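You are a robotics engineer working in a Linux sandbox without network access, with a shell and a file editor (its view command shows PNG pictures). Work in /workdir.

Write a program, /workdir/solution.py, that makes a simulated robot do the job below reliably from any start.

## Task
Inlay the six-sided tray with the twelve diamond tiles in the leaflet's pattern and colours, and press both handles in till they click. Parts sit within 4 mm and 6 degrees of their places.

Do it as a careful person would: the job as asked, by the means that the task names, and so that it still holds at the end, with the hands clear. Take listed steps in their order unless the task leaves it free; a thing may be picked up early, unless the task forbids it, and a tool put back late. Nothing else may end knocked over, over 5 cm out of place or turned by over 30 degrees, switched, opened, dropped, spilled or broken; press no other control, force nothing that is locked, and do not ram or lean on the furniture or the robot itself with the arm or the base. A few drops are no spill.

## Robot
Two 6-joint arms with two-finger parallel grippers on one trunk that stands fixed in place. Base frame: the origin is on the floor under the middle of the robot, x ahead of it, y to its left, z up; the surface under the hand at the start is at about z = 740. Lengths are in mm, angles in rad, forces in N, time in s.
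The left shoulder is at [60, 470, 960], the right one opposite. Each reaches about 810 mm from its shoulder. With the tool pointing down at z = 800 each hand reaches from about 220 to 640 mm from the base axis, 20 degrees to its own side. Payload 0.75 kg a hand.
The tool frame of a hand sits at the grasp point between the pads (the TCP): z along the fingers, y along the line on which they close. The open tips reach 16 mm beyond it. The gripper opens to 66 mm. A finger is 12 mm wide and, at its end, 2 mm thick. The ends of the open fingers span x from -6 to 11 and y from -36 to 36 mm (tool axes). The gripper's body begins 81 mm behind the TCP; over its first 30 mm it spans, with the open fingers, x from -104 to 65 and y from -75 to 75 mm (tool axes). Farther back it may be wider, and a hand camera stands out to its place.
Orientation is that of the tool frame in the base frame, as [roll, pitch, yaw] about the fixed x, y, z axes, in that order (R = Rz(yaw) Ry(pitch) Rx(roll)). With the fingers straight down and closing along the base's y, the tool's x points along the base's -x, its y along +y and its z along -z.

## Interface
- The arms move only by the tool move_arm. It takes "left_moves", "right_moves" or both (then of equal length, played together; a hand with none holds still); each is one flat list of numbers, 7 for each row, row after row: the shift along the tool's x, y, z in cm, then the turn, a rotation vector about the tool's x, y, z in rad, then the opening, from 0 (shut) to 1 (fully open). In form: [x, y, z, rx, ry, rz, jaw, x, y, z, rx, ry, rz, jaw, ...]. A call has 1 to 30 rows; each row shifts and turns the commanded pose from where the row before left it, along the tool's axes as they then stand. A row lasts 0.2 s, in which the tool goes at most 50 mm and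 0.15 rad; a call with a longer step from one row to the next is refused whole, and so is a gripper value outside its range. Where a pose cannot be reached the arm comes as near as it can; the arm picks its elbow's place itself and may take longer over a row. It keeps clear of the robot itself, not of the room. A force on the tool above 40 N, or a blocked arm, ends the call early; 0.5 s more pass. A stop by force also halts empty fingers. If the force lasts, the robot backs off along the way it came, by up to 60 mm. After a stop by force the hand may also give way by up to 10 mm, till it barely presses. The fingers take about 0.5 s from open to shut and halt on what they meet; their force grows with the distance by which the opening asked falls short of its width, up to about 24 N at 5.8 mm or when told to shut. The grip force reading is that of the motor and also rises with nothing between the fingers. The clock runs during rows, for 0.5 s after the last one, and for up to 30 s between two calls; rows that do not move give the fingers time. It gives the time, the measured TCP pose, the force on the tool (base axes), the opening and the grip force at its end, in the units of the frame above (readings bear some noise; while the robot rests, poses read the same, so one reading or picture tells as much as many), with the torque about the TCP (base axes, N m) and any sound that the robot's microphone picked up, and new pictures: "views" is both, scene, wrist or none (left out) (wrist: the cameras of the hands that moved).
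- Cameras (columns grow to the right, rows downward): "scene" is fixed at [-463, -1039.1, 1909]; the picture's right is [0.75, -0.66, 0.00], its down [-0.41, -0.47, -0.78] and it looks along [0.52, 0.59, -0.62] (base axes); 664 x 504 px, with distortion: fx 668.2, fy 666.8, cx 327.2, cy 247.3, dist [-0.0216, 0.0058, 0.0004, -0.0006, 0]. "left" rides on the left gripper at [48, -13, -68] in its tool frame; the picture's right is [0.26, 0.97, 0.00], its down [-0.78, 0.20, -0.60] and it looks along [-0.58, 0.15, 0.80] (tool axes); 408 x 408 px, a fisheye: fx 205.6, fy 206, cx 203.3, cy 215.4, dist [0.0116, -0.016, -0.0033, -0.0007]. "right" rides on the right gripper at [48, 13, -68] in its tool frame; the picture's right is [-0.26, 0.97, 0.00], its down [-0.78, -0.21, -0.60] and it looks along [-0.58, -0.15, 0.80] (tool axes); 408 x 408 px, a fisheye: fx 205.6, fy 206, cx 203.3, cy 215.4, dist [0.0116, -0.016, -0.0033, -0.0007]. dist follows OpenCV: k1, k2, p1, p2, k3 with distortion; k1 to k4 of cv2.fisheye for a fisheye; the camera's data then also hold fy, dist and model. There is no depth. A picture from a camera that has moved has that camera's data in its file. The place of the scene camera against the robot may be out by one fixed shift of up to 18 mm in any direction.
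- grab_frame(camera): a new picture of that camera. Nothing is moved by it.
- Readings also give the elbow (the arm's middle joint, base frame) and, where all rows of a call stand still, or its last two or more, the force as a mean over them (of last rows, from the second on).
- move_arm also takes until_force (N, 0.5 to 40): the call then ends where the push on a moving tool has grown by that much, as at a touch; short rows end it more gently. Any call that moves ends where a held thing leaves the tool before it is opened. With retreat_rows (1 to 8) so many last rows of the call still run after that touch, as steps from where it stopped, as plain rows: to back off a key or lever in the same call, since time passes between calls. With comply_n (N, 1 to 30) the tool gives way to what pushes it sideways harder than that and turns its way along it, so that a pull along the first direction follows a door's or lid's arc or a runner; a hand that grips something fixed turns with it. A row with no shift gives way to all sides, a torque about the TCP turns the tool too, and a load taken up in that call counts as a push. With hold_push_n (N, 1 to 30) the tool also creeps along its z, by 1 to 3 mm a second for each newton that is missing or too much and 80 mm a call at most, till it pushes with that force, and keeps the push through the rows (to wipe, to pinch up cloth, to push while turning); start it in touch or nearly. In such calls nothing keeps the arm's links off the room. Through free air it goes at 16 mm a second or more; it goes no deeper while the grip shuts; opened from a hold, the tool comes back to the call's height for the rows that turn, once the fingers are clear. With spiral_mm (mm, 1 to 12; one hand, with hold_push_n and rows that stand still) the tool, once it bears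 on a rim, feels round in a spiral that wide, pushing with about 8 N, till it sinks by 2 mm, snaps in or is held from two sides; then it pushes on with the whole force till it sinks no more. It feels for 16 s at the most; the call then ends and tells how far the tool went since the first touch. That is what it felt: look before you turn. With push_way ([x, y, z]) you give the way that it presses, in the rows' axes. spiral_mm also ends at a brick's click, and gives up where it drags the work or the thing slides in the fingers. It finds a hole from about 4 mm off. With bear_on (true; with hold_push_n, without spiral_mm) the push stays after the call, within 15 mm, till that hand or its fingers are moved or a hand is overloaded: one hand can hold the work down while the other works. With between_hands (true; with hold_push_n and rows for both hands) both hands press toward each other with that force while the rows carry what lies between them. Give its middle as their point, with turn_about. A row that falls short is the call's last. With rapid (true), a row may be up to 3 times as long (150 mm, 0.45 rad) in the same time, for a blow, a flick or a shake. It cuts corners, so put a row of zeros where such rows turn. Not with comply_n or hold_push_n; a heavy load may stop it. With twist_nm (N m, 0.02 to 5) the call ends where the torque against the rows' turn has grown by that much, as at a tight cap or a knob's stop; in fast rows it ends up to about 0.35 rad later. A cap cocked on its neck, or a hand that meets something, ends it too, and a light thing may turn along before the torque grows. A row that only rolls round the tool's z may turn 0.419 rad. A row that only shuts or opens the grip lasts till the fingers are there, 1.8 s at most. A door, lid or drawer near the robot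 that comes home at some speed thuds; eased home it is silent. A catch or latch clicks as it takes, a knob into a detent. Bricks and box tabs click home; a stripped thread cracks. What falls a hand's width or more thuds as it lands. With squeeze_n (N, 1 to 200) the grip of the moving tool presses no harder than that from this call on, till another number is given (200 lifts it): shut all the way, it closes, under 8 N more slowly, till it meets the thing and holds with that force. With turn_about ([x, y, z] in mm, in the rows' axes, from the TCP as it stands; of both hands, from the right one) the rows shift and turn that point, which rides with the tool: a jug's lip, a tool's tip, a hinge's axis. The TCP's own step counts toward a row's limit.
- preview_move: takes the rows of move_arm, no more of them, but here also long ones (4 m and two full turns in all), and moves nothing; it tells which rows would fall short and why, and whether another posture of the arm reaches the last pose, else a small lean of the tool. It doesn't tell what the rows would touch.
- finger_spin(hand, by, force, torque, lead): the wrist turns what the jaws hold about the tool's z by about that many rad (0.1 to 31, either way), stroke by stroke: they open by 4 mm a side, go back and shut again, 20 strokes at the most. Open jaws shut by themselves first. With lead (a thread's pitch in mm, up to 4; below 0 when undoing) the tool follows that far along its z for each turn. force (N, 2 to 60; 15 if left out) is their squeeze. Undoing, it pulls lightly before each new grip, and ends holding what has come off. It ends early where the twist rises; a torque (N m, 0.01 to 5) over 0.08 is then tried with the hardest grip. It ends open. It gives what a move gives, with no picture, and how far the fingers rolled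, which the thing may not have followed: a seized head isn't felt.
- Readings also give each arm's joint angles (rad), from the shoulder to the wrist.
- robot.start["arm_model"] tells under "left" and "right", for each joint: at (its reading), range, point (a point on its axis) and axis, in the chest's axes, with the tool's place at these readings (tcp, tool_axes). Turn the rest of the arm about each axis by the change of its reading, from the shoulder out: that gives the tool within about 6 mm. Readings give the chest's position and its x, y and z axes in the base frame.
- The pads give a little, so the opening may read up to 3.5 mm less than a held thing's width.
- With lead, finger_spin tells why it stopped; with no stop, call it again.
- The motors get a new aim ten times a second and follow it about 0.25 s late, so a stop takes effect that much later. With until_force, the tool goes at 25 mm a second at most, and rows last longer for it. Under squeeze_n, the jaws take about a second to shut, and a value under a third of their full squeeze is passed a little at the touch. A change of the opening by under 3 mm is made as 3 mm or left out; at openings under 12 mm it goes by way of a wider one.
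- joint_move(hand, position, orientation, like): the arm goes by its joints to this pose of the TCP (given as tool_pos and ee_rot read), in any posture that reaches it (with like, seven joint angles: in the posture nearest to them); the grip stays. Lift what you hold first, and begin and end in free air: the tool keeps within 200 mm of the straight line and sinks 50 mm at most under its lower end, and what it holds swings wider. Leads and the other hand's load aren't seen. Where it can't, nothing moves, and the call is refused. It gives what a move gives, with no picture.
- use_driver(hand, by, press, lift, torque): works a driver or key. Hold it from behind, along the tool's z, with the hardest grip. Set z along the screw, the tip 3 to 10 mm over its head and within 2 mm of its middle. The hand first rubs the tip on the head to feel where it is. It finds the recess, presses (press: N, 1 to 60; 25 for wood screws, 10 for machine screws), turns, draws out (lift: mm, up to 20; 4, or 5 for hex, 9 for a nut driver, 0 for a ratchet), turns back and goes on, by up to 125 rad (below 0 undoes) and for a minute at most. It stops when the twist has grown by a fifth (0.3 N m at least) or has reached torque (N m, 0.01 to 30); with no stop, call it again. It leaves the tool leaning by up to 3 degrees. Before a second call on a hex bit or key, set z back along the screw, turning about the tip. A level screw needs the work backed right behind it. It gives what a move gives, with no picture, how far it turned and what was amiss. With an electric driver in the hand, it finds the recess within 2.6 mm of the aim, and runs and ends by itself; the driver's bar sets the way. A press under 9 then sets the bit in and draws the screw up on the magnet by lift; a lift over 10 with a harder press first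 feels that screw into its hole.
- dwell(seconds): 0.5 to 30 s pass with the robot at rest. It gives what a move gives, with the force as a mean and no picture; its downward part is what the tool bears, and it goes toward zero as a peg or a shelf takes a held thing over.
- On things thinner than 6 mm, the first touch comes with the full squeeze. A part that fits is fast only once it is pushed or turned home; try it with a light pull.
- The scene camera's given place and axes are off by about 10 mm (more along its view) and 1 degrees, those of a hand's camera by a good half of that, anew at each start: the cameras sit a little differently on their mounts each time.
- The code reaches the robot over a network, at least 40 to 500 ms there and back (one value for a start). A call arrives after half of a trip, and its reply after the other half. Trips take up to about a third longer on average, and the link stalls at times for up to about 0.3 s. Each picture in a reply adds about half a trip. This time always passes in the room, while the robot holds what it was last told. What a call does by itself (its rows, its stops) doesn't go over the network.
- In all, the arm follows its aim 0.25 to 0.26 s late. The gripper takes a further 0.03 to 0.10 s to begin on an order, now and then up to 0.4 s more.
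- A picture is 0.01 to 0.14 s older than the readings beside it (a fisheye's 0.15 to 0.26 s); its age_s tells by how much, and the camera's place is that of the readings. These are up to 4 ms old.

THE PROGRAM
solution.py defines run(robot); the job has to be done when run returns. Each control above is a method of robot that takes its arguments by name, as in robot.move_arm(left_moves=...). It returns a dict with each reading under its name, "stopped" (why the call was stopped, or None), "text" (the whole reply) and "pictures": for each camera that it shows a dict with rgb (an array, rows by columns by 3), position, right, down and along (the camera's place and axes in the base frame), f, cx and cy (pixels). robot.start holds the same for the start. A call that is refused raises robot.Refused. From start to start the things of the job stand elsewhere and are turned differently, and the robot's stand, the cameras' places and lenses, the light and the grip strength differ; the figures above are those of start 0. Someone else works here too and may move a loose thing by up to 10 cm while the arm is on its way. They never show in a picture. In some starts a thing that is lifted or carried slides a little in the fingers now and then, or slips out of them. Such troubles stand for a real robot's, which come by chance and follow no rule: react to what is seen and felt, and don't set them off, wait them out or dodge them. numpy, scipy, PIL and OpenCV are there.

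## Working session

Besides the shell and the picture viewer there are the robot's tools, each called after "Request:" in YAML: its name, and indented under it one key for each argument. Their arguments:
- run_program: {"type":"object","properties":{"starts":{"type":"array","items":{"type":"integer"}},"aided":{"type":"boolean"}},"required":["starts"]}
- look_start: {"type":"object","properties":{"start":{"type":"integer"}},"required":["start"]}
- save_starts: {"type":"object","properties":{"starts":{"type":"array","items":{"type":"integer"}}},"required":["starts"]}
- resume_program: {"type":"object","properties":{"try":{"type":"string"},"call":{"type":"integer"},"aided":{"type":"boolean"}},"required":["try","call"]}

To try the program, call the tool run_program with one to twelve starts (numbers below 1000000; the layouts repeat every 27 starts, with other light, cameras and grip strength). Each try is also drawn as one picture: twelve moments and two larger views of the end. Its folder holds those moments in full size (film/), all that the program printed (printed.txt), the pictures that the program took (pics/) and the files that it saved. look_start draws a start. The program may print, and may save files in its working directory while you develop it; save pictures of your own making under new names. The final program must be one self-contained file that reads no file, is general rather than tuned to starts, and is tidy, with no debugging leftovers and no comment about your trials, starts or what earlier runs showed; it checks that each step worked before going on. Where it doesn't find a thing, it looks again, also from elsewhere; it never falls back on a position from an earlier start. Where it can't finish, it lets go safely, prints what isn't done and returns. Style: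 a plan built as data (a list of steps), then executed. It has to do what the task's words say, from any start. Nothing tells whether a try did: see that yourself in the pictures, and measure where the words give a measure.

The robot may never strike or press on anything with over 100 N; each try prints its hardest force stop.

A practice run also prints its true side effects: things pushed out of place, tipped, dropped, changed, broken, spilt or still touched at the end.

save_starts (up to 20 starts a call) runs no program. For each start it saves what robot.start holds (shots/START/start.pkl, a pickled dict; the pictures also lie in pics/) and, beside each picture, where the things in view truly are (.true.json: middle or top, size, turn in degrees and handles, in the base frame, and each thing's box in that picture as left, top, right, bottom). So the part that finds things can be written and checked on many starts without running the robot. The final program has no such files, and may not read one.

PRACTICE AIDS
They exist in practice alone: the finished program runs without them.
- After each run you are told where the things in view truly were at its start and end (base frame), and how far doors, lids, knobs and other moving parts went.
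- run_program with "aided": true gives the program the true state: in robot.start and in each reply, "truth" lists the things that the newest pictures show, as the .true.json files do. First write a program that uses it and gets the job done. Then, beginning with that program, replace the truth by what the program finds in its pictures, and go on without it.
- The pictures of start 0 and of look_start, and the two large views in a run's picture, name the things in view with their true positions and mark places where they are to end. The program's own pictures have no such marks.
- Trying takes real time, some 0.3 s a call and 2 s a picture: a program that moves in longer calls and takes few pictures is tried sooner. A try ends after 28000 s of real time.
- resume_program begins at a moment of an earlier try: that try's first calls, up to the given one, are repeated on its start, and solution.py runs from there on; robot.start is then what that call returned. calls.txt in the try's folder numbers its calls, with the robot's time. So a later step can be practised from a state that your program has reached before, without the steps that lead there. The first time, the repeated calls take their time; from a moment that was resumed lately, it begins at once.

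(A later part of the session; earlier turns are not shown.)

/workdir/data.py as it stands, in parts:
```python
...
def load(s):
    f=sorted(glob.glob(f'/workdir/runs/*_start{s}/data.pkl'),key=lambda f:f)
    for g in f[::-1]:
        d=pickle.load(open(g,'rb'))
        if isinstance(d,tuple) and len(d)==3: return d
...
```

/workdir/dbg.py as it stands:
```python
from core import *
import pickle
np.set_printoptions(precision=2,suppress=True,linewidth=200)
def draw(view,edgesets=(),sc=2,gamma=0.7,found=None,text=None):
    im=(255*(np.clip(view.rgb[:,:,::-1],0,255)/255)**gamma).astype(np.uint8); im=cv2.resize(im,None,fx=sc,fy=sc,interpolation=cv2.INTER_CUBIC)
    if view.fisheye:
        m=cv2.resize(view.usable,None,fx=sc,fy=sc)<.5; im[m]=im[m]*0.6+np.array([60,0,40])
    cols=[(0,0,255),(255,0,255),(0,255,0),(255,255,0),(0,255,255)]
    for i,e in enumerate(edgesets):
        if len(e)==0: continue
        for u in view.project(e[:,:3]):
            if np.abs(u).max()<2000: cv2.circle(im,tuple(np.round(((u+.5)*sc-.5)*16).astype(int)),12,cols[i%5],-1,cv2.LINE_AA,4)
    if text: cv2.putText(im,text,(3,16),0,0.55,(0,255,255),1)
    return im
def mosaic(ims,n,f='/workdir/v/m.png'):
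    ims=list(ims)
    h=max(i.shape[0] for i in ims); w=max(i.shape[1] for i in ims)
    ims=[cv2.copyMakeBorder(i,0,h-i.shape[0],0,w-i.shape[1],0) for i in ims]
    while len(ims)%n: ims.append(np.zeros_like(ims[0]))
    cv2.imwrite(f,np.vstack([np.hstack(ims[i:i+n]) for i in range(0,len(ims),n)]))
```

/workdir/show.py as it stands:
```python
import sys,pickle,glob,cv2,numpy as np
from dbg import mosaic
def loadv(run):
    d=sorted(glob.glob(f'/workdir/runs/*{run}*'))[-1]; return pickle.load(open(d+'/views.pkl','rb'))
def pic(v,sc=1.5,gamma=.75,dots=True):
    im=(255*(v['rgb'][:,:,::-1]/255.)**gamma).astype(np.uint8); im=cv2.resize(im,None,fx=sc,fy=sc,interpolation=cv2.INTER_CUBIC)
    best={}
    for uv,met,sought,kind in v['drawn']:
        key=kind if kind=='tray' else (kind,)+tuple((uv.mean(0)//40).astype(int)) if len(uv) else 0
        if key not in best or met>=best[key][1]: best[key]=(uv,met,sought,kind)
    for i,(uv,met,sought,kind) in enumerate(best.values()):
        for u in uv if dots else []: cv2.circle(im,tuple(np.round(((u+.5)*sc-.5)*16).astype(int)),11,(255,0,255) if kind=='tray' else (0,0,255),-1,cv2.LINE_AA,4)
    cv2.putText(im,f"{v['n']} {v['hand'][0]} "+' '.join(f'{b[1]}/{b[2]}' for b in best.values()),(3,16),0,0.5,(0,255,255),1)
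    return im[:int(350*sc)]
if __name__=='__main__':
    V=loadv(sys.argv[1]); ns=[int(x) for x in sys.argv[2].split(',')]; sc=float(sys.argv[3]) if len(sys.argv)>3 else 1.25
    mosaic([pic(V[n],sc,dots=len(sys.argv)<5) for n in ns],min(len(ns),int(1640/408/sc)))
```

View /workdir/v/m.png

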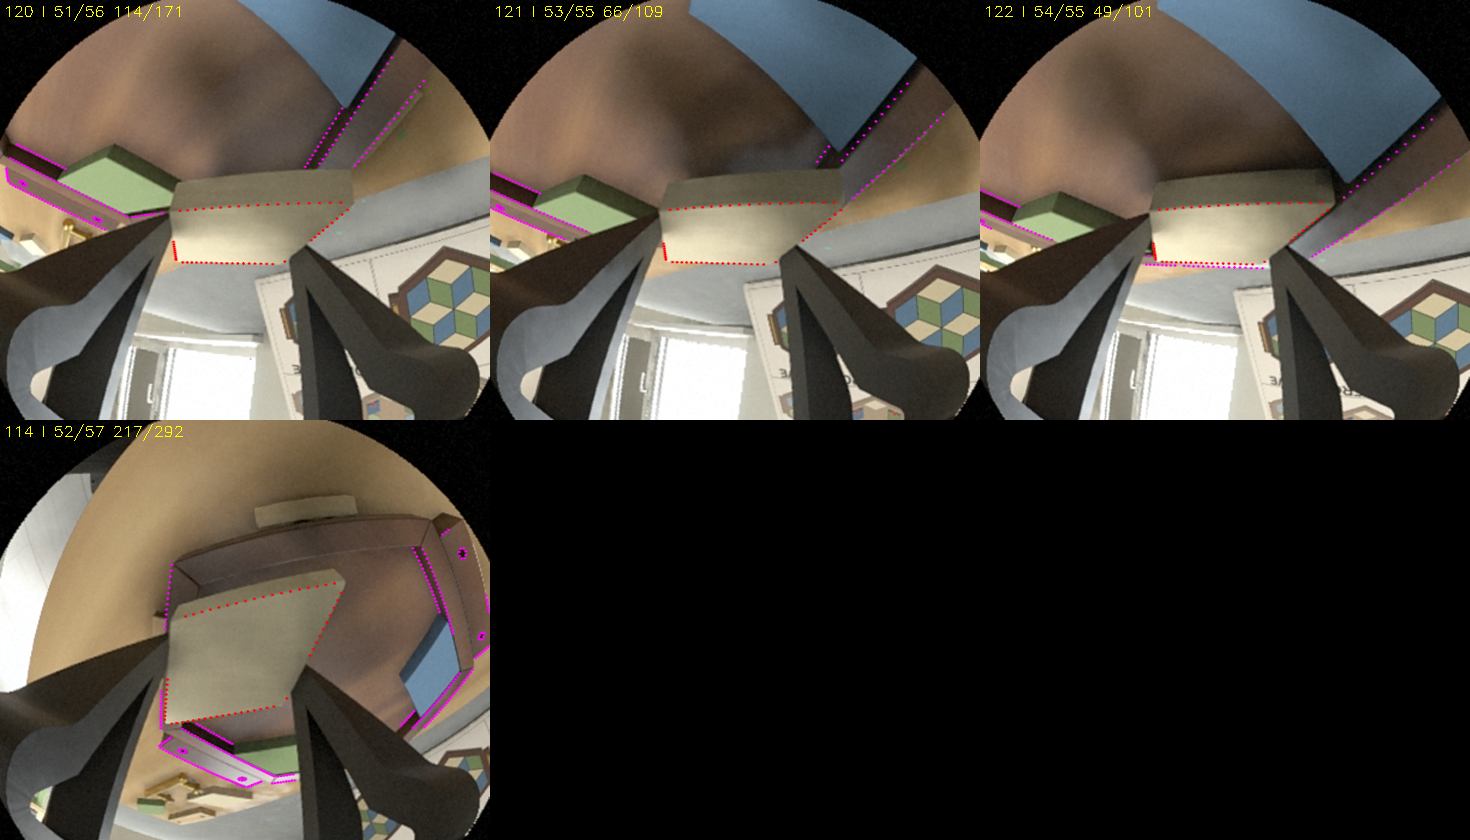

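```bash
cd /workdir; awk '$1>1900' runs/025_start21/log.txt | grep -v "< relay\|set_jaw\|tray view\|study\|locate" | cut -c1-170 | head -150
```

```text
1937 > lay_tile  120
1937  > fetch 
1937   > clear_away  [cream(450.9,-302.1,767.0 y81.2 t0.0)]
1937    > pick  <0.15 cream(450.9,-302.1,767.0 y81.2 t0.0) R w48/60 c0.01 tool-tilt5 ->(462.7,-295.9,767.0 y90.9 t0.0)>
1949      refind view240 cream(452.3,-302.7,767.0 y81.1 t0.3) True (72, 72) [ 1.4 -0.6  0. ] [-0.1 -0.3 -0.1]
1952      refind view241 cream(452.6,-302.3,766.9 y81.0 t0.2) True (72, 72) [ 0.3  0.4 -0.1] [-0.1  0.2 -0.1]
1954      go R (453.4,-301.2,785.6 y51.0 t5.1) miss [ 0.   0.3 -0.3] [-0.1  0.2  0.1] F [-2.4, -1.3, 1.1]
1956      go R (453.5,-301.2,777.6 y51.0 t5.1) miss [-0.8 -0.2 -1.3] [-0.1  0.3 -0. ] F [-2.5, -0.5, 2.9]
1961    < pick  = True 
1962     grip view242 shift(tool) [ 2.6 -2.6 -1.4] turn [ 4.2 -3.8  0.2] [(58, 66)] w 46.8
1962    > put_down  R None
1979      go R (459.8,-295.2,777.9 y-73.6 t4.6) miss [-0.4 -0.7 -2.4] [ 0.1  0.3 -0.1] F [-0.5, -0.7, 7.1]
1982   < clear_away  = True [1.2s]
1982   > clear_away  [cream(463.2,-295.2,769.4 y-44.0 t0.4)]
1982    > pick  <0.15 cream(463.2,-295.2,769.4 y-44.0 t0.4) R w48/60 c0.00 tool-tilt0 ->(462.7,-296.0,767.0 y-44.1 t0.0)>
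1991      refind view243 cream(462.8,-293.2,766.9 y-43.4 t0.4) True (72, 72) [-0.5  2.1 -2.5] [-0.1  0.   0.6]
1994      refind view244 cream(462.9,-292.8,766.8 y-43.3 t0.3) True (72, 72) [ 0.1  0.3 -0.1] [-0.   0.1  0.1]
1996      go R (462.9,-292.8,785.3 y166.7 t0.3) miss [ 1.1 -0.  -0. ] [ 0.  -0.2  0. ] F [-2.0, 0.7, 1.0]
1998      go R (462.8,-292.8,777.3 y166.7 t0.3) miss [-0.7 -0.5 -1.6] [-0.2  0.2  0. ] F [-1.3, 0.3, 1.2]
2002    < pick  = True 
2003     grip view245 shift(tool) [-0.9 -2.6 -0.1] turn [ 0.8 -0.3 -0.9] [(62, 64)] w 46.8
2003    > put_down  R None
2014      go R (459.1,-295.4,779.0 y-90.0 t1.2) miss [-0.1  0.1  0. ] [ 0.1 -0.1 -0.2] F [-1.2, -1.0, 2.4]
2017   < clear_away  = True 
2017   > clear_away  [cream(462.8,-296.1,767.0 y61.1 t0.1)]
2017    > pick  <0.15 cream(462.8,-296.1,767.0 y61.1 t0.1) R w48/60 c0.00 tool-tilt0 ->(462.7,-296.0,767.0 y60.9 t0.0)>
2022      refind view246 cream(462.6,-296.7,767.1 y61.2 t0.2) True (72, 72) [-0.1 -0.6  0.1] [0.1 0.  0.1]
2026      refind view247 cream(462.7,-296.5,767.1 y61.2 t0.3) True (72, 72) [ 0.   0.2 -0. ] [ 0.1  0.1 -0. ]
2028      go R (462.7,-296.5,785.6 y-148.8 t0.3) miss [0.4 0.4 1.4] [ 0.2 -0.1  0.1] F [0.4, -0.5, 0.4]
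2029      go R (462.7,-296.5,777.6 y-148.8 t0.3) miss [-0.6  0.2 -1.1] [-0.   0.1 -0.1] F [1.0, -0.1, 4.1]
2034    < pick  = True 
2035     grip view248 shift(tool) [-0.8 -2.7  0.7] turn [ 2.1 -0.3  0. ] [(57, 66)] w 46.8
2035    > put_down  R None
2042      go R (459.5,-295.4,779.3 y-103.9 t2.3) miss [-0.5  0.2 -0.6] [0.1 0.1 0.1] F [-1.8, -1.2, 1.5]
2046   < clear_away  = True 
2046   > clear_away  [cream(463.2,-296.2,767.6 y105.8 t0.1)]
2046    > pick  <0.14 cream(463.2,-296.2,767.6 y105.8 t0.1) R w48/60 c0.01 tool-tilt5 ->(462.7,-296.0,767.0 y90.9 t0.0)>
2058      refind view249 cream(463.3,-296.8,767.0 y105.9 t0.4) True (72, 72) [ 0.1 -0.5 -0.6] [-0.  -0.3  0.1]
2062      refind view250 cream(463.3,-296.5,766.9 y105.8 t0.2) True (72, 72) [ 0.   0.3 -0.1] [-0.   0.3 -0.1]
2064      go R (463.7,-295.1,785.6 y75.8 t5.2) miss [-0.8 -0.3 -0. ] [-0.2  0.2  0.2] F [-1.6, -1.1, 0.1]
2066      go R (463.7,-295.1,777.6 y75.8 t5.2) miss [-1.8  0.3 -1. ] [-0.   0.4  0.1] F [-1.0, -0.4, 5.1]
2070    < pick  = True 
2071     grip view251 shift(tool) [-0.2 -1.3  0.4] turn [ 0.4 -0.6 -0.5] [(60, 65)] w 46.8
2071    > put_down  R None
2077      go R (466.7,-296.0,779.2 y60.2 t4.2) miss [0.5 0.2 0. ] [ 0.1 -0.3  0.2] F [-1.8, -0.8, 1.3]
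2081   < clear_away  = True 
2081   > clear_away  [cream(462.2,-296.2,767.0 y90.7 t0.3)]
2081    > pick  <0.14 cream(462.2,-296.2,767.0 y90.7 t0.3) R w48/60 c0.01 tool-tilt5 ->(462.7,-296.0,767.0 y90.9 t0.0)>
2084      refind view252 cream(462.3,-295.8,767.0 y90.6 t0.2) True (72, 72) [0.1 0.4 0. ] [ 0.  -0.4 -0.1]
2087      refind view253 cream(462.4,-295.8,766.8 y90.6 t0.2) True (72, 72) [ 0.1  0.1 -0.2] [-0.1  0.1 -0. ]
2089      go R (463.0,-294.5,785.5 y60.5 t5.1) miss [0.3 0.8 0.9] [ 0.1 -0.1  0.1] F [0.0, -0.8, 1.3]
2091      go R (463.0,-294.5,777.5 y60.5 t5.1) miss [-0.6 -0.  -1.6] [-0.   0.1  0. ] F [-1.0, -0.8, 2.3]
2096    < pick  = True 
2097     grip view254 shift(tool) [ 2.7 -2.1 -1.7] turn [ 3.9 -3.9 -0. ] [(54, 66)] w 46.8
2097    > put_down  R None
2114      go R (459.6,-295.8,778.0 y-58.9 t4.4) miss [ 0.6 -0.1 -2.6] [ 0.1  0.  -0.3] F [-4.8, -2.3, 5.9]
2118   < clear_away  = True [1.1s]
2118   > clear_away  [cream(462.1,-295.9,769.6 y-28.8 t0.1)]
2118    > pick  <0.15 cream(462.1,-295.9,769.6 y-28.8 t0.1) R w48/60 c0.00 tool-tilt0 ->(462.7,-296.0,767.0 y-29.1 t0.0)>
2126      refind view255 cream(461.0,-294.0,767.0 y-27.8 t0.6) True (72, 72) [-1.   1.9 -2.6] [-0.5 -0.1  1. ]
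2129      refind view256 cream(461.3,-293.9,766.9 y-27.8 t0.4) True (72, 72) [ 0.2  0.1 -0.1] [ 0.3 -0.1 -0. ]
2131      go R (461.2,-293.8,785.4 y-177.8 t0.4) miss [1.1 0.3 1. ] [ 0.2 -0.3  0. ] F [0.4, 0.7, 1.1]
2133      go R (461.2,-293.9,777.4 y-177.8 t0.4) miss [-0.4 -0.6 -1.6] [-0.1  0.2  0.2] F [-0.2, -0.4, 3.2]
2138    < pick  = True 
2139     grip view257 shift(tool) [ 0.  -3.3  1.1] turn [ 0.2 -2.2 -0.9] [(38, 59), (32, 60), (55, 64)] w 46.8
2139    > put_down  R None
2145      go R (463.9,-292.3,779.7 y179.9 t2.1) miss [-0.8  0.5 -0.3] [0.1 0.2 0.1] F [-3.4, -0.6, 1.6]
2148   < clear_away  = True [1.0s]
2148   > clear_away  [cream(463.5,-296.4,767.3 y-29.2 t0.2)]
2148    > pick  <0.15 cream(463.5,-296.4,767.3 y-29.2 t0.2) R w48/60 c0.00 tool-tilt0 ->(462.7,-296.0,767.0 y-29.1 t0.0)>
2151      refind view258 cream(462.8,-296.7,767.0 y-28.7 t0.4) True (72, 72) [-0.7 -0.3 -0.2] [-0.3  0.3  0.5]
2155      refind view259 cream(462.7,-296.7,766.8 y-28.8 t0.4) True (72, 72) [-0.1  0.1 -0.2] [ 0.1 -0.4 -0. ]
2157      go R (462.7,-296.6,785.3 y-178.8 t0.4) miss [-1.  -0.3  0.1] [-0.1 -0.1 -0.1] F [0.0, 0.3, 1.1]
2159      go R (462.7,-296.6,777.3 y-178.8 t0.4) miss [-0.7 -0.1 -1.6] [-0.  -0.1  0. ] F [-1.3, -0.4, 5.3]
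2163    < pick  = True 
2164     grip view260 shift(tool) [-0.2 -2.7  1.9] turn [-1.7 -5.1 -0.1] [(34, 60), (56, 64)] w 46.8
2164    > put_down  R None
2172      go R (467.2,-295.4,780.5 y120.6 t5.3) miss [ 0.3  0.5 -0.8] [-0.1  0.3 -0.3] F [-0.5, 0.9, 1.5]
2176   < clear_away  = True [1.0s]
2176   > clear_away  [cream(462.4,-296.5,767.8 y-88.8 t0.3)]
2176    > pick  <0.14 cream(462.4,-296.5,767.8 y-88.8 t0.3) R w48/60 c0.01 tool-tilt5 ->(462.6,-296.0,767.0 y-89.1 t0.0)>
2182      refind view261 cream(461.6,-296.3,767.2 y-88.1 t0.6) True (72, 72) [-0.8  0.2 -0.6] [ 0.1 -0.3  0.7]
2185      refind view262 cream(461.9,-296.4,766.9 y-88.1 t0.2) True (72, 72) [ 0.3 -0.1 -0.3] [-0.2  0.3 -0. ]
2187      go R (462.6,-295.1,785.7 y61.9 t4.9) miss [-0.  -0.3  0.9] [-0.1  0.1  0. ] F [-1.8, -0.9, 0.6]
2189      go R (462.6,-295.1,777.7 y61.9 t4.9) miss [-1.4 -0.9 -1.2] [-0.2  0.4 -0.1] F [-0.5, 0.5, 1.0]
2193    < pick  = True 
2194     grip view263 shift(tool) [-1.  -2.5  0.4] turn [ 2.2 -1.  -1.1] [(49, 65), (53, 64)] w 46.8
2194    > put_down  R None
2211      go R (461.8,-300.3,779.3 y-60.0 t4.5) miss [ 0.3  0.3 -0.6] [ 0.1  0.1 -0. ] F [-2.0, -0.7, 1.2]
2215   < clear_away  = True [1.1s]
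2215   > clear_away  [cream(462.3,-296.3,767.6 y150.9 t0.2)]
2215    > pick  <0.15 cream(462.3,-296.3,767.6 y150.9 t0.2) R w48/60 c0.00 tool-tilt0 ->(462.6,-296.0,767.0 y150.9 t0.0)>
2223      refind view264 cream(463.0,-296.8,766.9 y150.9 t0.5) True (72, 72) [ 0.7 -0.5 -0.7] [-0.3 -0.2 -0. ]
2226      refind view265 cream(463.1,-296.7,766.8 y150.9 t0.4) True (72, 72) [ 0.1  0.1 -0.1] [0.1 0.1 0. ]
2228      go R (463.1,-296.6,785.3 y-179.1 t0.4) miss [ 0.6 -0.3  1.4] [ 0.  -0.1  0. ] F [-1.9, -0.1, 1.1]
2230      go R (463.1,-296.6,777.3 y-179.1 t0.4) miss [ 0.3 -0.2 -1.6] [-0.  -0.1  0.1] F [-2.1, -0.2, 3.3]
2234    < pick  = True 
2235   ! clear_away Trouble('the cream tile cannot be made out in the fingers')
2235  ! fetch Trouble('the cream tile cannot be made out in the fingers')
2235 ! lay_tile Trouble('the cream tile cannot be made out in the fingers')
2235 > recover 
2237  > put_down  R
2243    go R (463.2,-295.2,783.2 y-179.0 t0.1) miss [ 0.7 -0.2  0.1] [-0.  -0.1  0.1] F [-0.6, -0.5, 1.1]
2246  > review_inlay 
2256    refind view267 blue(535.0,117.6,775.4 y-24.9 t0.8) True (72, 72) [-0.1 -0.   0. ] [-0.  -0.1  0. ]
2256    refind view267 cream(414.7,45.8,775.4 y-89.1 t0.4) True (72, 72) [ 0.1 -0.   0.2] [ 0.1 -0.1  0. ]
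2256  > survey 
2307 > lay_tile  120
2307  > fetch 
2307   > clear_away  [cream(462.0,-299.4,767.0 y151.7 t0.0)]
2307    > pick  <0.15 cream(462.0,-299.4,767.0 y151.7 t0.0) R w48/60 c0.00 tool-tilt0 ->(462.7,-296.0,767.0 y150.9 t0.0)>
2312      refind view278 cream(462.8,-299.3,767.0 y151.5 t0.5) True (72, 72) [0.8 0.1 0. ] [-0.5  0.1 -0.2]
2315      refind view279 cream(463.1,-299.4,766.9 y151.4 t0.4) True (72, 72) [ 0.4 -0.1 -0.2] [ 0.2 -0.4 -0. ]
2317      go R (463.1,-299.3,785.4 y-178.6 t0.4) miss [-0.8 -0.8 -1.5] [-0.   0.2  0. ] F [0.3, 0.9, 1.1]
2319      go R (463.1,-299.4,777.4 y-178.6 t0.4) miss [-0.8  0.2 -1.9] [ 0.   0.4 -0. ] F [0.2, 0.3, 7.0]
2324    < pick  = True 
2325   ! clear_away Trouble('the cream tile cannot be made out in the fingers')
2325  ! fetch Trouble('the cream tile cannot be made out in the fingers')
2325 ! lay_tile Trouble('the cream tile cannot be made out in the fingers')
2325 > recover 
2326  > put_down  R
2331    go R (463.2,-295.6,783.3 y-179.2 t0.0) miss [-0.5  0.8 -0.7] [-0.1  0.1  0.1] F [-0.1, -0.4, 1.2]
2335  > review_inlay 
2344    refind view281 blue(535.1,117.6,775.3 y-24.9 t0.9) True (72, 72) [ 0.1  0.  -0.1] [ 0.1 -0.1 -0. ]
2344    refind view281 cream(414.7,45.7,775.4 y-89.2 t0.2) True (72, 72) [ 0.1 -0.   0. ] [ 0.1  0.1 -0. ]
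2344  > survey 
2395 > lay_tile  120
2395  > fetch 
2395   > clear_away  [cream(461.4,-300.5,767.0 y152.2 t0.0)]
2395    > pick  <0.15 cream(461.4,-300.5,767.0 y152.2 t0.0) R w48/60 c0.00 tool-tilt0 ->(462.7,-296.1,767.0 y135.9 t0.0)>
2400      refind view292 cream(462.5,-300.3,766.9 y152.1 t0.3) True (72, 72) [ 1.1  0.2 -0.1] [-0.3  0.  -0.1]
2404      refind view293 cream(462.8,-300.1,767.0 y151.9 t0.4) True (72, 72) [0.3 0.2 0. ] [ 0.1 -0.3 -0.1]
2406      go R (462.7,-300.0,785.5 y-178.1 t0.4) miss [-0.6  0.2  0.3] [0.1 0.  0. ] F [-0.3, 0.0, 1.2]
2407      go R (462.8,-300.1,777.5 y-178.1 t0.4) miss [-0.8 -1.3 -1.4] [-0.2  0.1  0.3] F [-0.5, -0.8, 4.8]
2412    < pick  = True 
2413     grip view294 shift(tool) [-0.4 -2.1 -0.1] turn [-0.1 -0.2 -0.4] [(60, 63)] w 46.8
2413    > put_down  R None
2419      go R (464.4,-292.4,778.8 y165.4 t0.0) miss [-1.4  0.4 -2.2] [-0.1  0.   0.1] F [-3.2, -1.5, 3.8]
2423   < clear_away  = True 
2423   > clear_away  [cream(464.1,-296.4,769.2 y135.9 t0.0)]
2423    > pick  <0.15 cream(464.1,-296.4,769.2 y135.9 t0.0) R w48/60 c0.00 tool-tilt0 ->(462.7,-296.0,767.0 y135.9 t0.0)>
2426      refind view295 cream(463.6,-296.2,766.9 y136.4 t0.1) True (72, 72) [-0.5  0.2 -2.3] [-0.1  0.   0.5]
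2429      refind view296 cream(464.0,-296.5,766.9 y136.4 t0.4) True (72, 72) [ 0.4 -0.3  0. ] [-0.2 -0.3 -0. ]
2432      go R (463.9,-296.4,785.4 y166.4 t0.4) miss [-0.2  0.8  0.5] [ 0.1 -0.4  0.2] F [-0.2, -0.7, 2.5]
2433      go R (463.9,-296.4,777.4 y166.4 t0.4) miss [-0.3 -0.5 -1.4] [ 0.   0.1 -0.1] F [-1.6, -0.7, 7.0]
2438    < pick  = True 
2439     grip view297 shift(tool) [ 0.4 -2.4  0.1] turn [ 0.4 -0.2 -1.1] [(63, 64)] w 46.8
2439    > put_down  R None
2445      go R (464.0,-292.4,779.2 y165.1 t0.1) miss [-0.3  0.1 -0.6] [-0.  0.  0.] F [-1.0, -1.0, 1.9]
2449   < clear_away  = True 
```

```bash
cd /workdir; python - <<'E'
import numpy as np,glob
R=[np.load(f) for f in sorted(glob.glob('runs/02[2-5]*/rec.npy'))]
R=[r for r in R if r.ndim==2 and r.shape[1]==13]
r=np.vstack(R); print(r.shape)
for j in range(6):
    dq=r[:,j]*1000; t=r[:,6+j]/1000
    big=np.abs(t)>np.percentile(np.abs(t),90)
    A=np.c_[t,np.ones(len(t))]
    c=np.linalg.lstsq(A[big],dq[big],rcond=None)[0]
    print(j+1,'mrad/Nm',c.round(2),'range t',t.min().round(2),t.max().round(2),'res',(dq[big]-A[big]@c).std().round(1))
r=R[-1]; m=r[:,12]>0
print(np.c_[r[m,:6]*1000,r[m,6:12]/1000].round(1)[::2])
E
```

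```text
(677, 13)
1 mrad/Nm [14.02 -1.2 ] range t -0.98 7.61 res 7.0
2 mrad/Nm [ 5.31 -0.91] range t -8.44 1.87 res 7.1
3 mrad/Nm [4.28 1.13] range t -7.9 1.81 res 6.7
4 mrad/Nm [12.69  0.79] range t -0.33 2.95 res 4.8
5 mrad/Nm [ 6.47 -5.88] range t -5.07 1.49 res 9.9
6 mrad/Nm [45.67  0.28] range t -0.11 0.36 res 3.5
[[ 2.520e+01  1.050e+01 -2.360e+01  1.780e+01 -3.820e+01  1.900e+00
   2.200e+00 -9.000e-01 -5.900e+00  7.000e-01 -4.900e+00  1.000e-01]
 [ 4.520e+01 -5.000e-01 -2.250e+01  2.080e+01 -4.020e+01  1.080e+01
   3.700e+00 -2.400e+00 -6.400e+00  1.300e+00 -4.900e+00  2.000e-01]
 [ 7.170e+01 -2.290e+01 -1.300e+01  2.620e+01 -4.330e+01  1.300e+01
   5.300e+00 -2.700e+00 -4.500e+00  1.900e+00 -3.100e+00  2.000e-01]
 [ 8.630e+01 -2.990e+01 -1.020e+01  2.860e+01 -2.640e+01  1.130e+01
   6.400e+00 -4.500e+00 -4.300e+00  2.200e+00 -2.000e+00  3.000e-01]
 [ 9.330e+01 -2.650e+01 -1.440e+01  3.250e+01 -2.700e+00  1.330e+01
   6.600e+00 -5.500e+00 -2.700e+00  2.500e+00 -1.000e-01  3.000e-01]
 [ 9.570e+01 -2.380e+01 -1.080e+01  3.380e+01  9.800e+00  1.360e+01
   6.400e+00 -5.000e+00 -1.900e+00  2.500e+00  4.000e-01  4.000e-01]
 [ 9.890e+01 -1.040e+01 -8.100e+00  3.270e+01  1.300e+01  1.320e+01
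   6.900e+00 -4.100e+00 -1.600e+00  2.600e+00  3.000e-01  3.000e-01]
 [ 9.990e+01 -1.200e+00 -1.790e+01  3.640e+01 -1.000e+00  1.060e+01
   7.300e+00 -3.300e+00 -3.500e+00  2.800e+00 -1.900e+00  2.000e-01]
 [ 1.033e+02  5.100e+00 -3.100e+00  3.460e+01  9.500e+00  1.230e+01
   7.200e+00 -6.000e-01 -7.000e-01  2.800e+00 -5.000e-01  3.000e-01]
 [ 2.850e+01  6.300e+00 -1.710e+01  1.560e+01 -3.770e+01  1.040e+01
   2.500e+00  1.000e+00 -4.500e+00  1.000e+00 -4.100e+00  2.000e-01]
 [ 4.740e+01 -1.930e+01 -2.060e+01  2.460e+01 -4.700e+01  1.290e+01
   4.400e+00 -3.000e+00 -5.900e+00  1.600e+00 -3.700e+00  3.000e-01]
 [ 7.250e+01 -2.860e+01 -3.040e+01  2.460e+01 -4.140e+01  1.530e+01
   5.300e+00 -3.700e+00 -5.800e+00  1.800e+00 -3.500e+00  3.000e-01]
 [ 8.220e+01 -3.940e+01 -1.630e+01  2.300e+01 -2.280e+01  1.400e+01
   5.800e+00 -5.500e+00 -5.400e+00  2.000e+00 -2.300e+00  3.000e-01]
 [ 7.500e+01 -3.600e+01 -3.180e+01  2.320e+01 -2.060e+01  1.320e+01
   5.700e+00 -8.400e+00 -7.900e+00  1.900e+00 -3.100e+00  3.000e-01]
 [ 7.110e+01 -3.570e+01 -3.250e+01  1.840e+01 -1.240e+01  1.480e+01
   5.200e+00 -7.800e+00 -6.400e+00  1.700e+00 -2.100e+00  3.000e-01]]
```

```bash
cd /workdir; python show.py 025_start21 3,5,248,260,266,280 1.2; awk '$1>1600 && $1<1940' runs/025_start21/log.txt | grep -v "< relay\|set_jaw\|tray view\| go " | cut -c1-170 | head -70; cat src/h_plan.py
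```

```text
1609   < clear_away  = True [1.3s]
1609   > clear_away  [cream(462.5,-295.9,767.7 y90.6 t0.0) cream(578.0,46.6,796.7 y-88.9 t0.6)]
1609    > pick  <0.14 cream(462.5,-295.9,767.7 y90.6 t0.0) R w48/60 c0.01 tool-tilt5 ->(462.6,-295.8,767.0 y90.9 t0.0)>
1613      refind view198 cream(462.5,-295.6,767.2 y90.9 t0.4) True (72, 72) [-0.1  0.3 -0.5] [ 0.2 -0.4  0.3]
1616      refind view199 cream(462.5,-295.4,766.9 y90.8 t0.2) True (72, 72) [ 0.   0.2 -0.3] [-0.3  0.2 -0. ]
1624    < pick  = True 
1625     grip view200 shift(tool) [-0.4 -2.4  0. ] turn [ 0.4 -0.3 -0.2] [(58, 65)] w 46.8
1625    > put_down  R None
1635   < clear_away  = True [1.3s]
1635   > clear_away  [cream(462.9,-295.6,768.1 y90.9 t0.1) cream(577.9,46.6,796.7 y-88.9 t0.6)]
1635    > pick  <0.14 cream(462.9,-295.6,768.1 y90.9 t0.1) R w48/60 c0.01 tool-tilt5 ->(462.6,-295.8,767.0 y90.9 t0.0)>
1638      refind view201 cream(462.4,-295.2,767.0 y91.2 t0.5) True (72, 72) [-0.5  0.4 -1.1] [-0.  -0.4  0.3]
1642      refind view202 cream(462.4,-295.3,767.0 y91.2 t0.4) True (72, 72) [ 0.  -0.1 -0. ] [-0.3  0.2  0. ]
1650    < pick  = True 
1651     grip view203 shift(tool) [ 0.2 -2.4 -0.3] turn [ 1.5 -0.3 -1.3] [(59, 65)] w 46.8
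1651    > put_down  R None
1655 STOP stopped in row 5 (right hand): the held thing left the tool; the commanded pose is now the measured one
1655    ! put_down Trouble('a move was stopped: stopped in row 5 (right hand): the held thing left the tool; the commanded pose is now the measured one')
1655   ! clear_away Trouble('a move was stopped: stopped in row 5 (right hand): the held thing left the tool; the commanded pose is now the measured one')
1655  ! fetch Trouble('a move was stopped: stopped in row 5 (right hand): the held thing left the tool; the commanded pose is now the measured one')
1655 ! lay_tile Trouble('a move was stopped: stopped in row 5 (right hand): the held thing left the tool; the commanded pose is now the measured one')
1655 > recover 
1655  > put_down  L
1671  > review_inlay 
1689    refind view204 blue(535.2,117.8,775.5 y-25.0 t0.5) True (72, 72) [ 0.  -0.1  0. ] [0.1 0.1 0. ]
1689    refind view204 cream(414.8,45.9,775.2 y-89.1 t0.6) True (72, 72) [ 0.  -0.1 -0.1] [-0.  -0.1  0. ]
1689  > survey 
1721   > study  brass(477.3,44.4,755.0 y0.9 t0.0) [624.3, 408.4, 765.0] [view205 view206 view207 view208 view209 view210]
1732    < locate  = fit(613.9,373.9,797.9 y-89.9 t0.5) 127/143 
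1732   < study  = True [1.1s]
1732   > study  brass(477.3,44.4,755.0 y0.9 t0.0) [516.3, -230.6, 765.0] [view205 view206 view207 view208 view209 view210]
1742    < locate  = fit(510.5,-201.2,761.4 y-90.1 t87.2) 152/207 
1742   < study  = True [1.2s]
1742 > lay_tile  120
1742  > fetch 
1742   > clear_away  [cream(464.4,-294.7,767.0 y92.3 t0.0)]
1742    > pick  <0.14 cream(464.4,-294.7,767.0 y92.3 t0.0) R w48/60 c0.01 tool-tilt5 ->(462.7,-295.8,767.0 y90.9 t0.0)>
1753      refind view215 cream(465.8,-294.6,767.0 y92.3 t0.3) True (72, 72) [1.5 0.1 0. ] [-0.1 -0.3  0. ]
1757      refind view216 cream(465.9,-295.1,766.9 y92.2 t0.3) True (72, 72) [ 0.1 -0.5 -0.1] [-0.  -0.  -0.2]
1766    < pick  = True 
1767     grip view217 shift(tool) [ 0.2 -2.1 -0.5] turn [ 1.6 -0.5 -1. ] [(60, 65)] w 46.8
1767    > put_down  R None
1776   < clear_away  = True [1.1s]
1776   > clear_away  [cream(463.6,-295.3,767.5 y91.1 t0.2)]
1776    > pick  <0.14 cream(463.6,-295.3,767.5 y91.1 t0.2) R w48/60 c0.01 tool-tilt5 ->(462.7,-295.9,767.0 y90.9 t0.0)>
1780      refind view218 cream(463.1,-295.2,767.2 y91.2 t0.4) True (72, 72) [-0.5  0.1 -0.3] [ 0.  -0.1  0.1]
1783      refind view219 cream(463.2,-295.2,766.9 y91.3 t0.2) True (72, 72) [ 0.1  0.  -0.3] [-0.3  0.2  0.1]
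1791    < pick  = True 
1792     grip view220 shift(tool) [ 0.5 -2.   2.1] turn [1.3 0.2 0. ] [(54, 66)] w 46.8
1792    > put_down  R None
1801   < clear_away  = True [1.0s]
1801   > clear_away  [cream(463.6,-295.8,769.0 y91.0 t0.1)]
1801    > pick  <0.14 cream(463.6,-295.8,769.0 y91.0 t0.1) R w48/60 c0.01 tool-tilt5 ->(462.7,-295.9,767.0 y90.9 t0.0)>
1804      refind view221 cream(462.5,-295.8,767.3 y92.7 t0.6) True (72, 72) [-1.1  0.  -1.7] [ 0.2 -0.5  1.7]
1808      refind view222 cream(462.7,-295.4,766.9 y92.7 t0.3) True (72, 72) [ 0.2  0.4 -0.4] [-0.4  0.3 -0. ]
1816    < pick  = True 
1817     grip view223 shift(tool) [-0.3 -2.3 -0.1] turn [ 1.1 -0.3 -0.5] [(60, 65)] w 46.8
1817    > put_down  R None
1826   < clear_away  = True 
1826   > clear_away  [cream(462.3,-296.5,767.4 y90.8 t0.1)]
1826    > pick  <0.14 cream(462.3,-296.5,767.4 y90.8 t0.1) R w48/60 c0.01 tool-tilt5 ->(462.6,-295.9,767.0 y90.9 t0.0)>
1830      refind view224 cream(461.8,-296.3,767.2 y90.9 t0.3) True (72, 72) [-0.5  0.2 -0.2] [ 0.  -0.4  0.1]
1833      refind view225 cream(461.7,-296.4,766.9 y90.9 t0.3) True (72, 72) [-0.  -0.2 -0.3] [-0.1  0.1 -0. ]
1842    < pick  = True 
1842     grip view226 shift(tool) [ 0.1 -1.9 -0.5] turn [ 0.9 -0.2 -0.8] [(60, 65)] w 46.8
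1842    > put_down  R None
1852   < clear_away  = True 
1852   > clear_away  [cream(463.2,-296.2,767.1 y90.8 t0.2)]
1852    > pick  <0.14 cream(463.2,-296.2,767.1 y90.8 t0.2) R w48/60 c0.01 tool-tilt5 ->(462.6,-295.9,767.0 y90.9 t0.0)>
1855      refind view227 cream(463.0,-296.2,767.0 y90.8 t0.3) True (72, 72) [-0.2  0.  -0.1] [ 0.1 -0.1  0. ]


# ---------------------------------------------------------------- choosing grips

Carry = namedtuple("Carry", "cost thing arm grip goal")
BARE = Relief([])


def strain(arm, poses):
    """A cost for having the hand at each pose, which grows toward the end of the arm's reach."""
    room = joint_room(arm.solver()(poses))
    return np.where(room > LEAST_ROOM, 0.03 / np.maximum(room, LEAST_ROOM), np.inf)


def grip_costs(arm, grips, T, relief):
    """What each grip costs an arm on a thing at this pose; infinite where the hand cannot get there."""
    poses = T @ np.array([grip.T for grip in grips])
    costs = np.maximum(strain(arm, poses), strain(arm, pose(35 * UP) @ poses)) + 0.2 * (1 + poses[:, 2, 2])
    openings = np.array([grip.opening for grip in grips])
    for opening in set(openings):
        chosen = np.isfinite(costs) & (openings == opening)
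        if chosen.any():
            gap = relief.clearance(poses[chosen], hand_parts(opening)) + 5 * np.abs(poses[chosen, 2, 1])
            costs[chosen] += np.where(gap > 0, 0.1 * np.exp(-gap), np.inf)
    return costs


class Ways:
    """The ways in which either arm can take a thing where it lies, and bring it to a goal."""

    def __init__(self, bench, thing, goal=None):
        self.bench, self.thing, self.relief = bench, thing, bench.relief(thing)
        own = np.array([grip.cost for grip in thing.GRIPS])
        T = thing.rests(self.relief)(thing.T[None])[0]
        T = T if apart(T, thing.T)[0] < 4 else thing.T
        self.take = {arm: own + thing.mishaps + grip_costs(arm, thing.GRIPS, T, self.relief)
                     for arm in bench.arms if thing in bench.lying() and not bench.burdens(thing)}
        own = np.where([grip.fitting for grip in thing.GRIPS], own, np.inf)
        self.goals = [] if goal is None else twins(goal)
        self.bring = {(arm, k): own + 2 * grip_costs(arm, thing.GRIPS, T, self.relief)
                      for arm in bench.arms for k, T in enumerate(self.goals)}

    def direct(self):
        """The best carry straight to the goal, if there is one."""
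        carries = []
        for (arm, k), bring in self.bring.items():
            costs = self.take.get(arm, np.inf) + bring
            carries.append(Carry(costs.min(), self.thing, arm, self.thing.GRIPS[costs.argmin()], self.goals[k]))
        return cheapest(carries)

    def free_spots(self):
        """Frames on the bare board in which the thing could lie with room around it."""
        spots = np.array([self.bench.board @ flat_pose(x, y, 0, yaw * DEG)
                          for x in range(-140, 141, 20) for y in range(-380, 381, 20) for yaw in range(0, 360, 15)])
        points = carried(spots @ self.thing.LYING, self.thing.POINTS[::2])
        return spots[(self.relief.height(points, 14) == BOARD_TOP).all(1) & (self.relief.height(points) == BOARD_TOP).all(1)]

    def lowered(self, grip, shares):
        """The ways to have a held thing on a bare top, as costs and poses: flat, or tilted to spare the hand."""
        for flip, share in itertools.product(twins(np.eye(4)), shares):
            T = self.thing.LYING @ flip
            fingers = (T @ grip.T)[:3, 2]
            tilt = share * math.acos(np.clip(-fingers[2], -1, 1))
            T = self.thing.rests(BARE)(nudged(T, np.r_[0, 0, 0, tilt * unit(np.cross(UP, fingers))])[None])[0]
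            lack = -BARE.clearance((T @ grip.T)[None], hand_parts(grip.opening))[0]
            if lack < 9 * share:
                yield (tilt / (20 * DEG)) ** 2, raised(T, max(lack, 0) - TABLE_TOP)

    def options_at(self, spots, holds, shares=(0,)):
        """For each spot the best of these holds (cost, arm, grip): its cost, and its arm, grip and the thing's pose."""
        table, options = [], []
        for cost, arm, grip in holds:
            for extra, T in self.lowered(grip, shares) if len([o for o in options if o[0] is arm]) < 90 else ():
                table.append(cost + extra + strain(arm, spots @ (T @ grip.T)))
                options.append((arm, grip, T))
        if not options:
            return np.full(len(spots), np.inf), []
        return np.min(table, 0), [options[k] for k in np.argmin(table, 0)]

    def holds(self, tables):
        """The usable grips of these tables of costs (by arm), the cheapest first."""
        holds = [(costs[k], arm, self.thing.GRIPS[k]) for arm, costs in tables for k in np.flatnonzero(np.isfinite(costs))]
        return sorted(holds, key=lambda hold: hold[0])

    def relay(self, holds=None):
        """The best carry to a spot on the board from which the goal can be reached, if there is one."""
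        spots = self.free_spots()
        if not len(spots):
            return None
        costs, first = self.options_at(spots, holds or self.holds(self.take.items()), (0, 0.35, 0.7))
        hops = [first]
        if len(self.goals):
            onward, second = self.options_at(spots, self.holds((arm, costs) for (arm, _), costs in self.bring.items()))
            costs, hops = costs + onward, [first, second]
        costs = costs + np.linalg.norm(spots[:, :2, 3] - self.thing.place[:2], axis=1) / 4000
        for k in np.argsort(costs)[:min(600, np.isfinite(costs).sum())]:
            if all(self.relief.clearance((spots[k] @ T @ grip.T)[None], hand_parts(grip.opening + 4))[0] > -0.7
                   for _, grip, T in (hop[k] for hop in hops)):
                arm, grip, T = first[k]
                return Carry(costs[k], self.thing, arm, grip, spots[k] @ T)
        return None


def easiest(arms, poses):
    """The arm, and the one of these poses, with which the hand is most upright and has reach to spare."""
    poses = np.array(poses)
    costs = np.array([np.maximum(strain(arm, poses), strain(arm, pose(50 * UP) @ poses)) + 1 + poses[:, 2, 2] for arm in arms])
    if np.isinf(costs.min()):
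        raise Trouble("a place is out of reach")
    return arms[costs.min(1).argmin()], poses[costs.min(0).argmin()]


def cheapest(carries):
    return min((carry for carry in carries if carry and np.isfinite(carry.cost)), key=lambda c: c.cost, default=None)


def outline_of(T):
    return apply(T, at_height(TILE_CORNERS, 0))[:, :2]


def easiest_entry(slot, neighbours):
    """The pose near a slot at which a tile has most room between the rim and these poses of tiles."""
    aim = slot_pose(slot, 0.0 if is_outer(slot) else 1.2)
    shifts = np.array(list(itertools.product(np.arange(-4, 4.1, 0.25), repeat=2)))
    own = outline_of(aim)
    corners = own + shifts[:, None]
    room = RIM_IN - (corners @ side_normals(hexagon(RIM_IN)).T).max((1, 2))
    for other in map(outline_of, neighbours):
        normals = np.vstack([side_normals(own), side_normals(other)])
        room = np.minimum(room, ((other @ normals.T).min(0) - (corners @ normals.T).max(1)).max(1))
    best = np.argmax(np.minimum(room, 2.2) - 0.1 * np.linalg.norm(shifts, axis=1))
    log('ROOM', room[best].round(1), shifts[best])
    return shifted(aim, [*shifts[best], 0])
```

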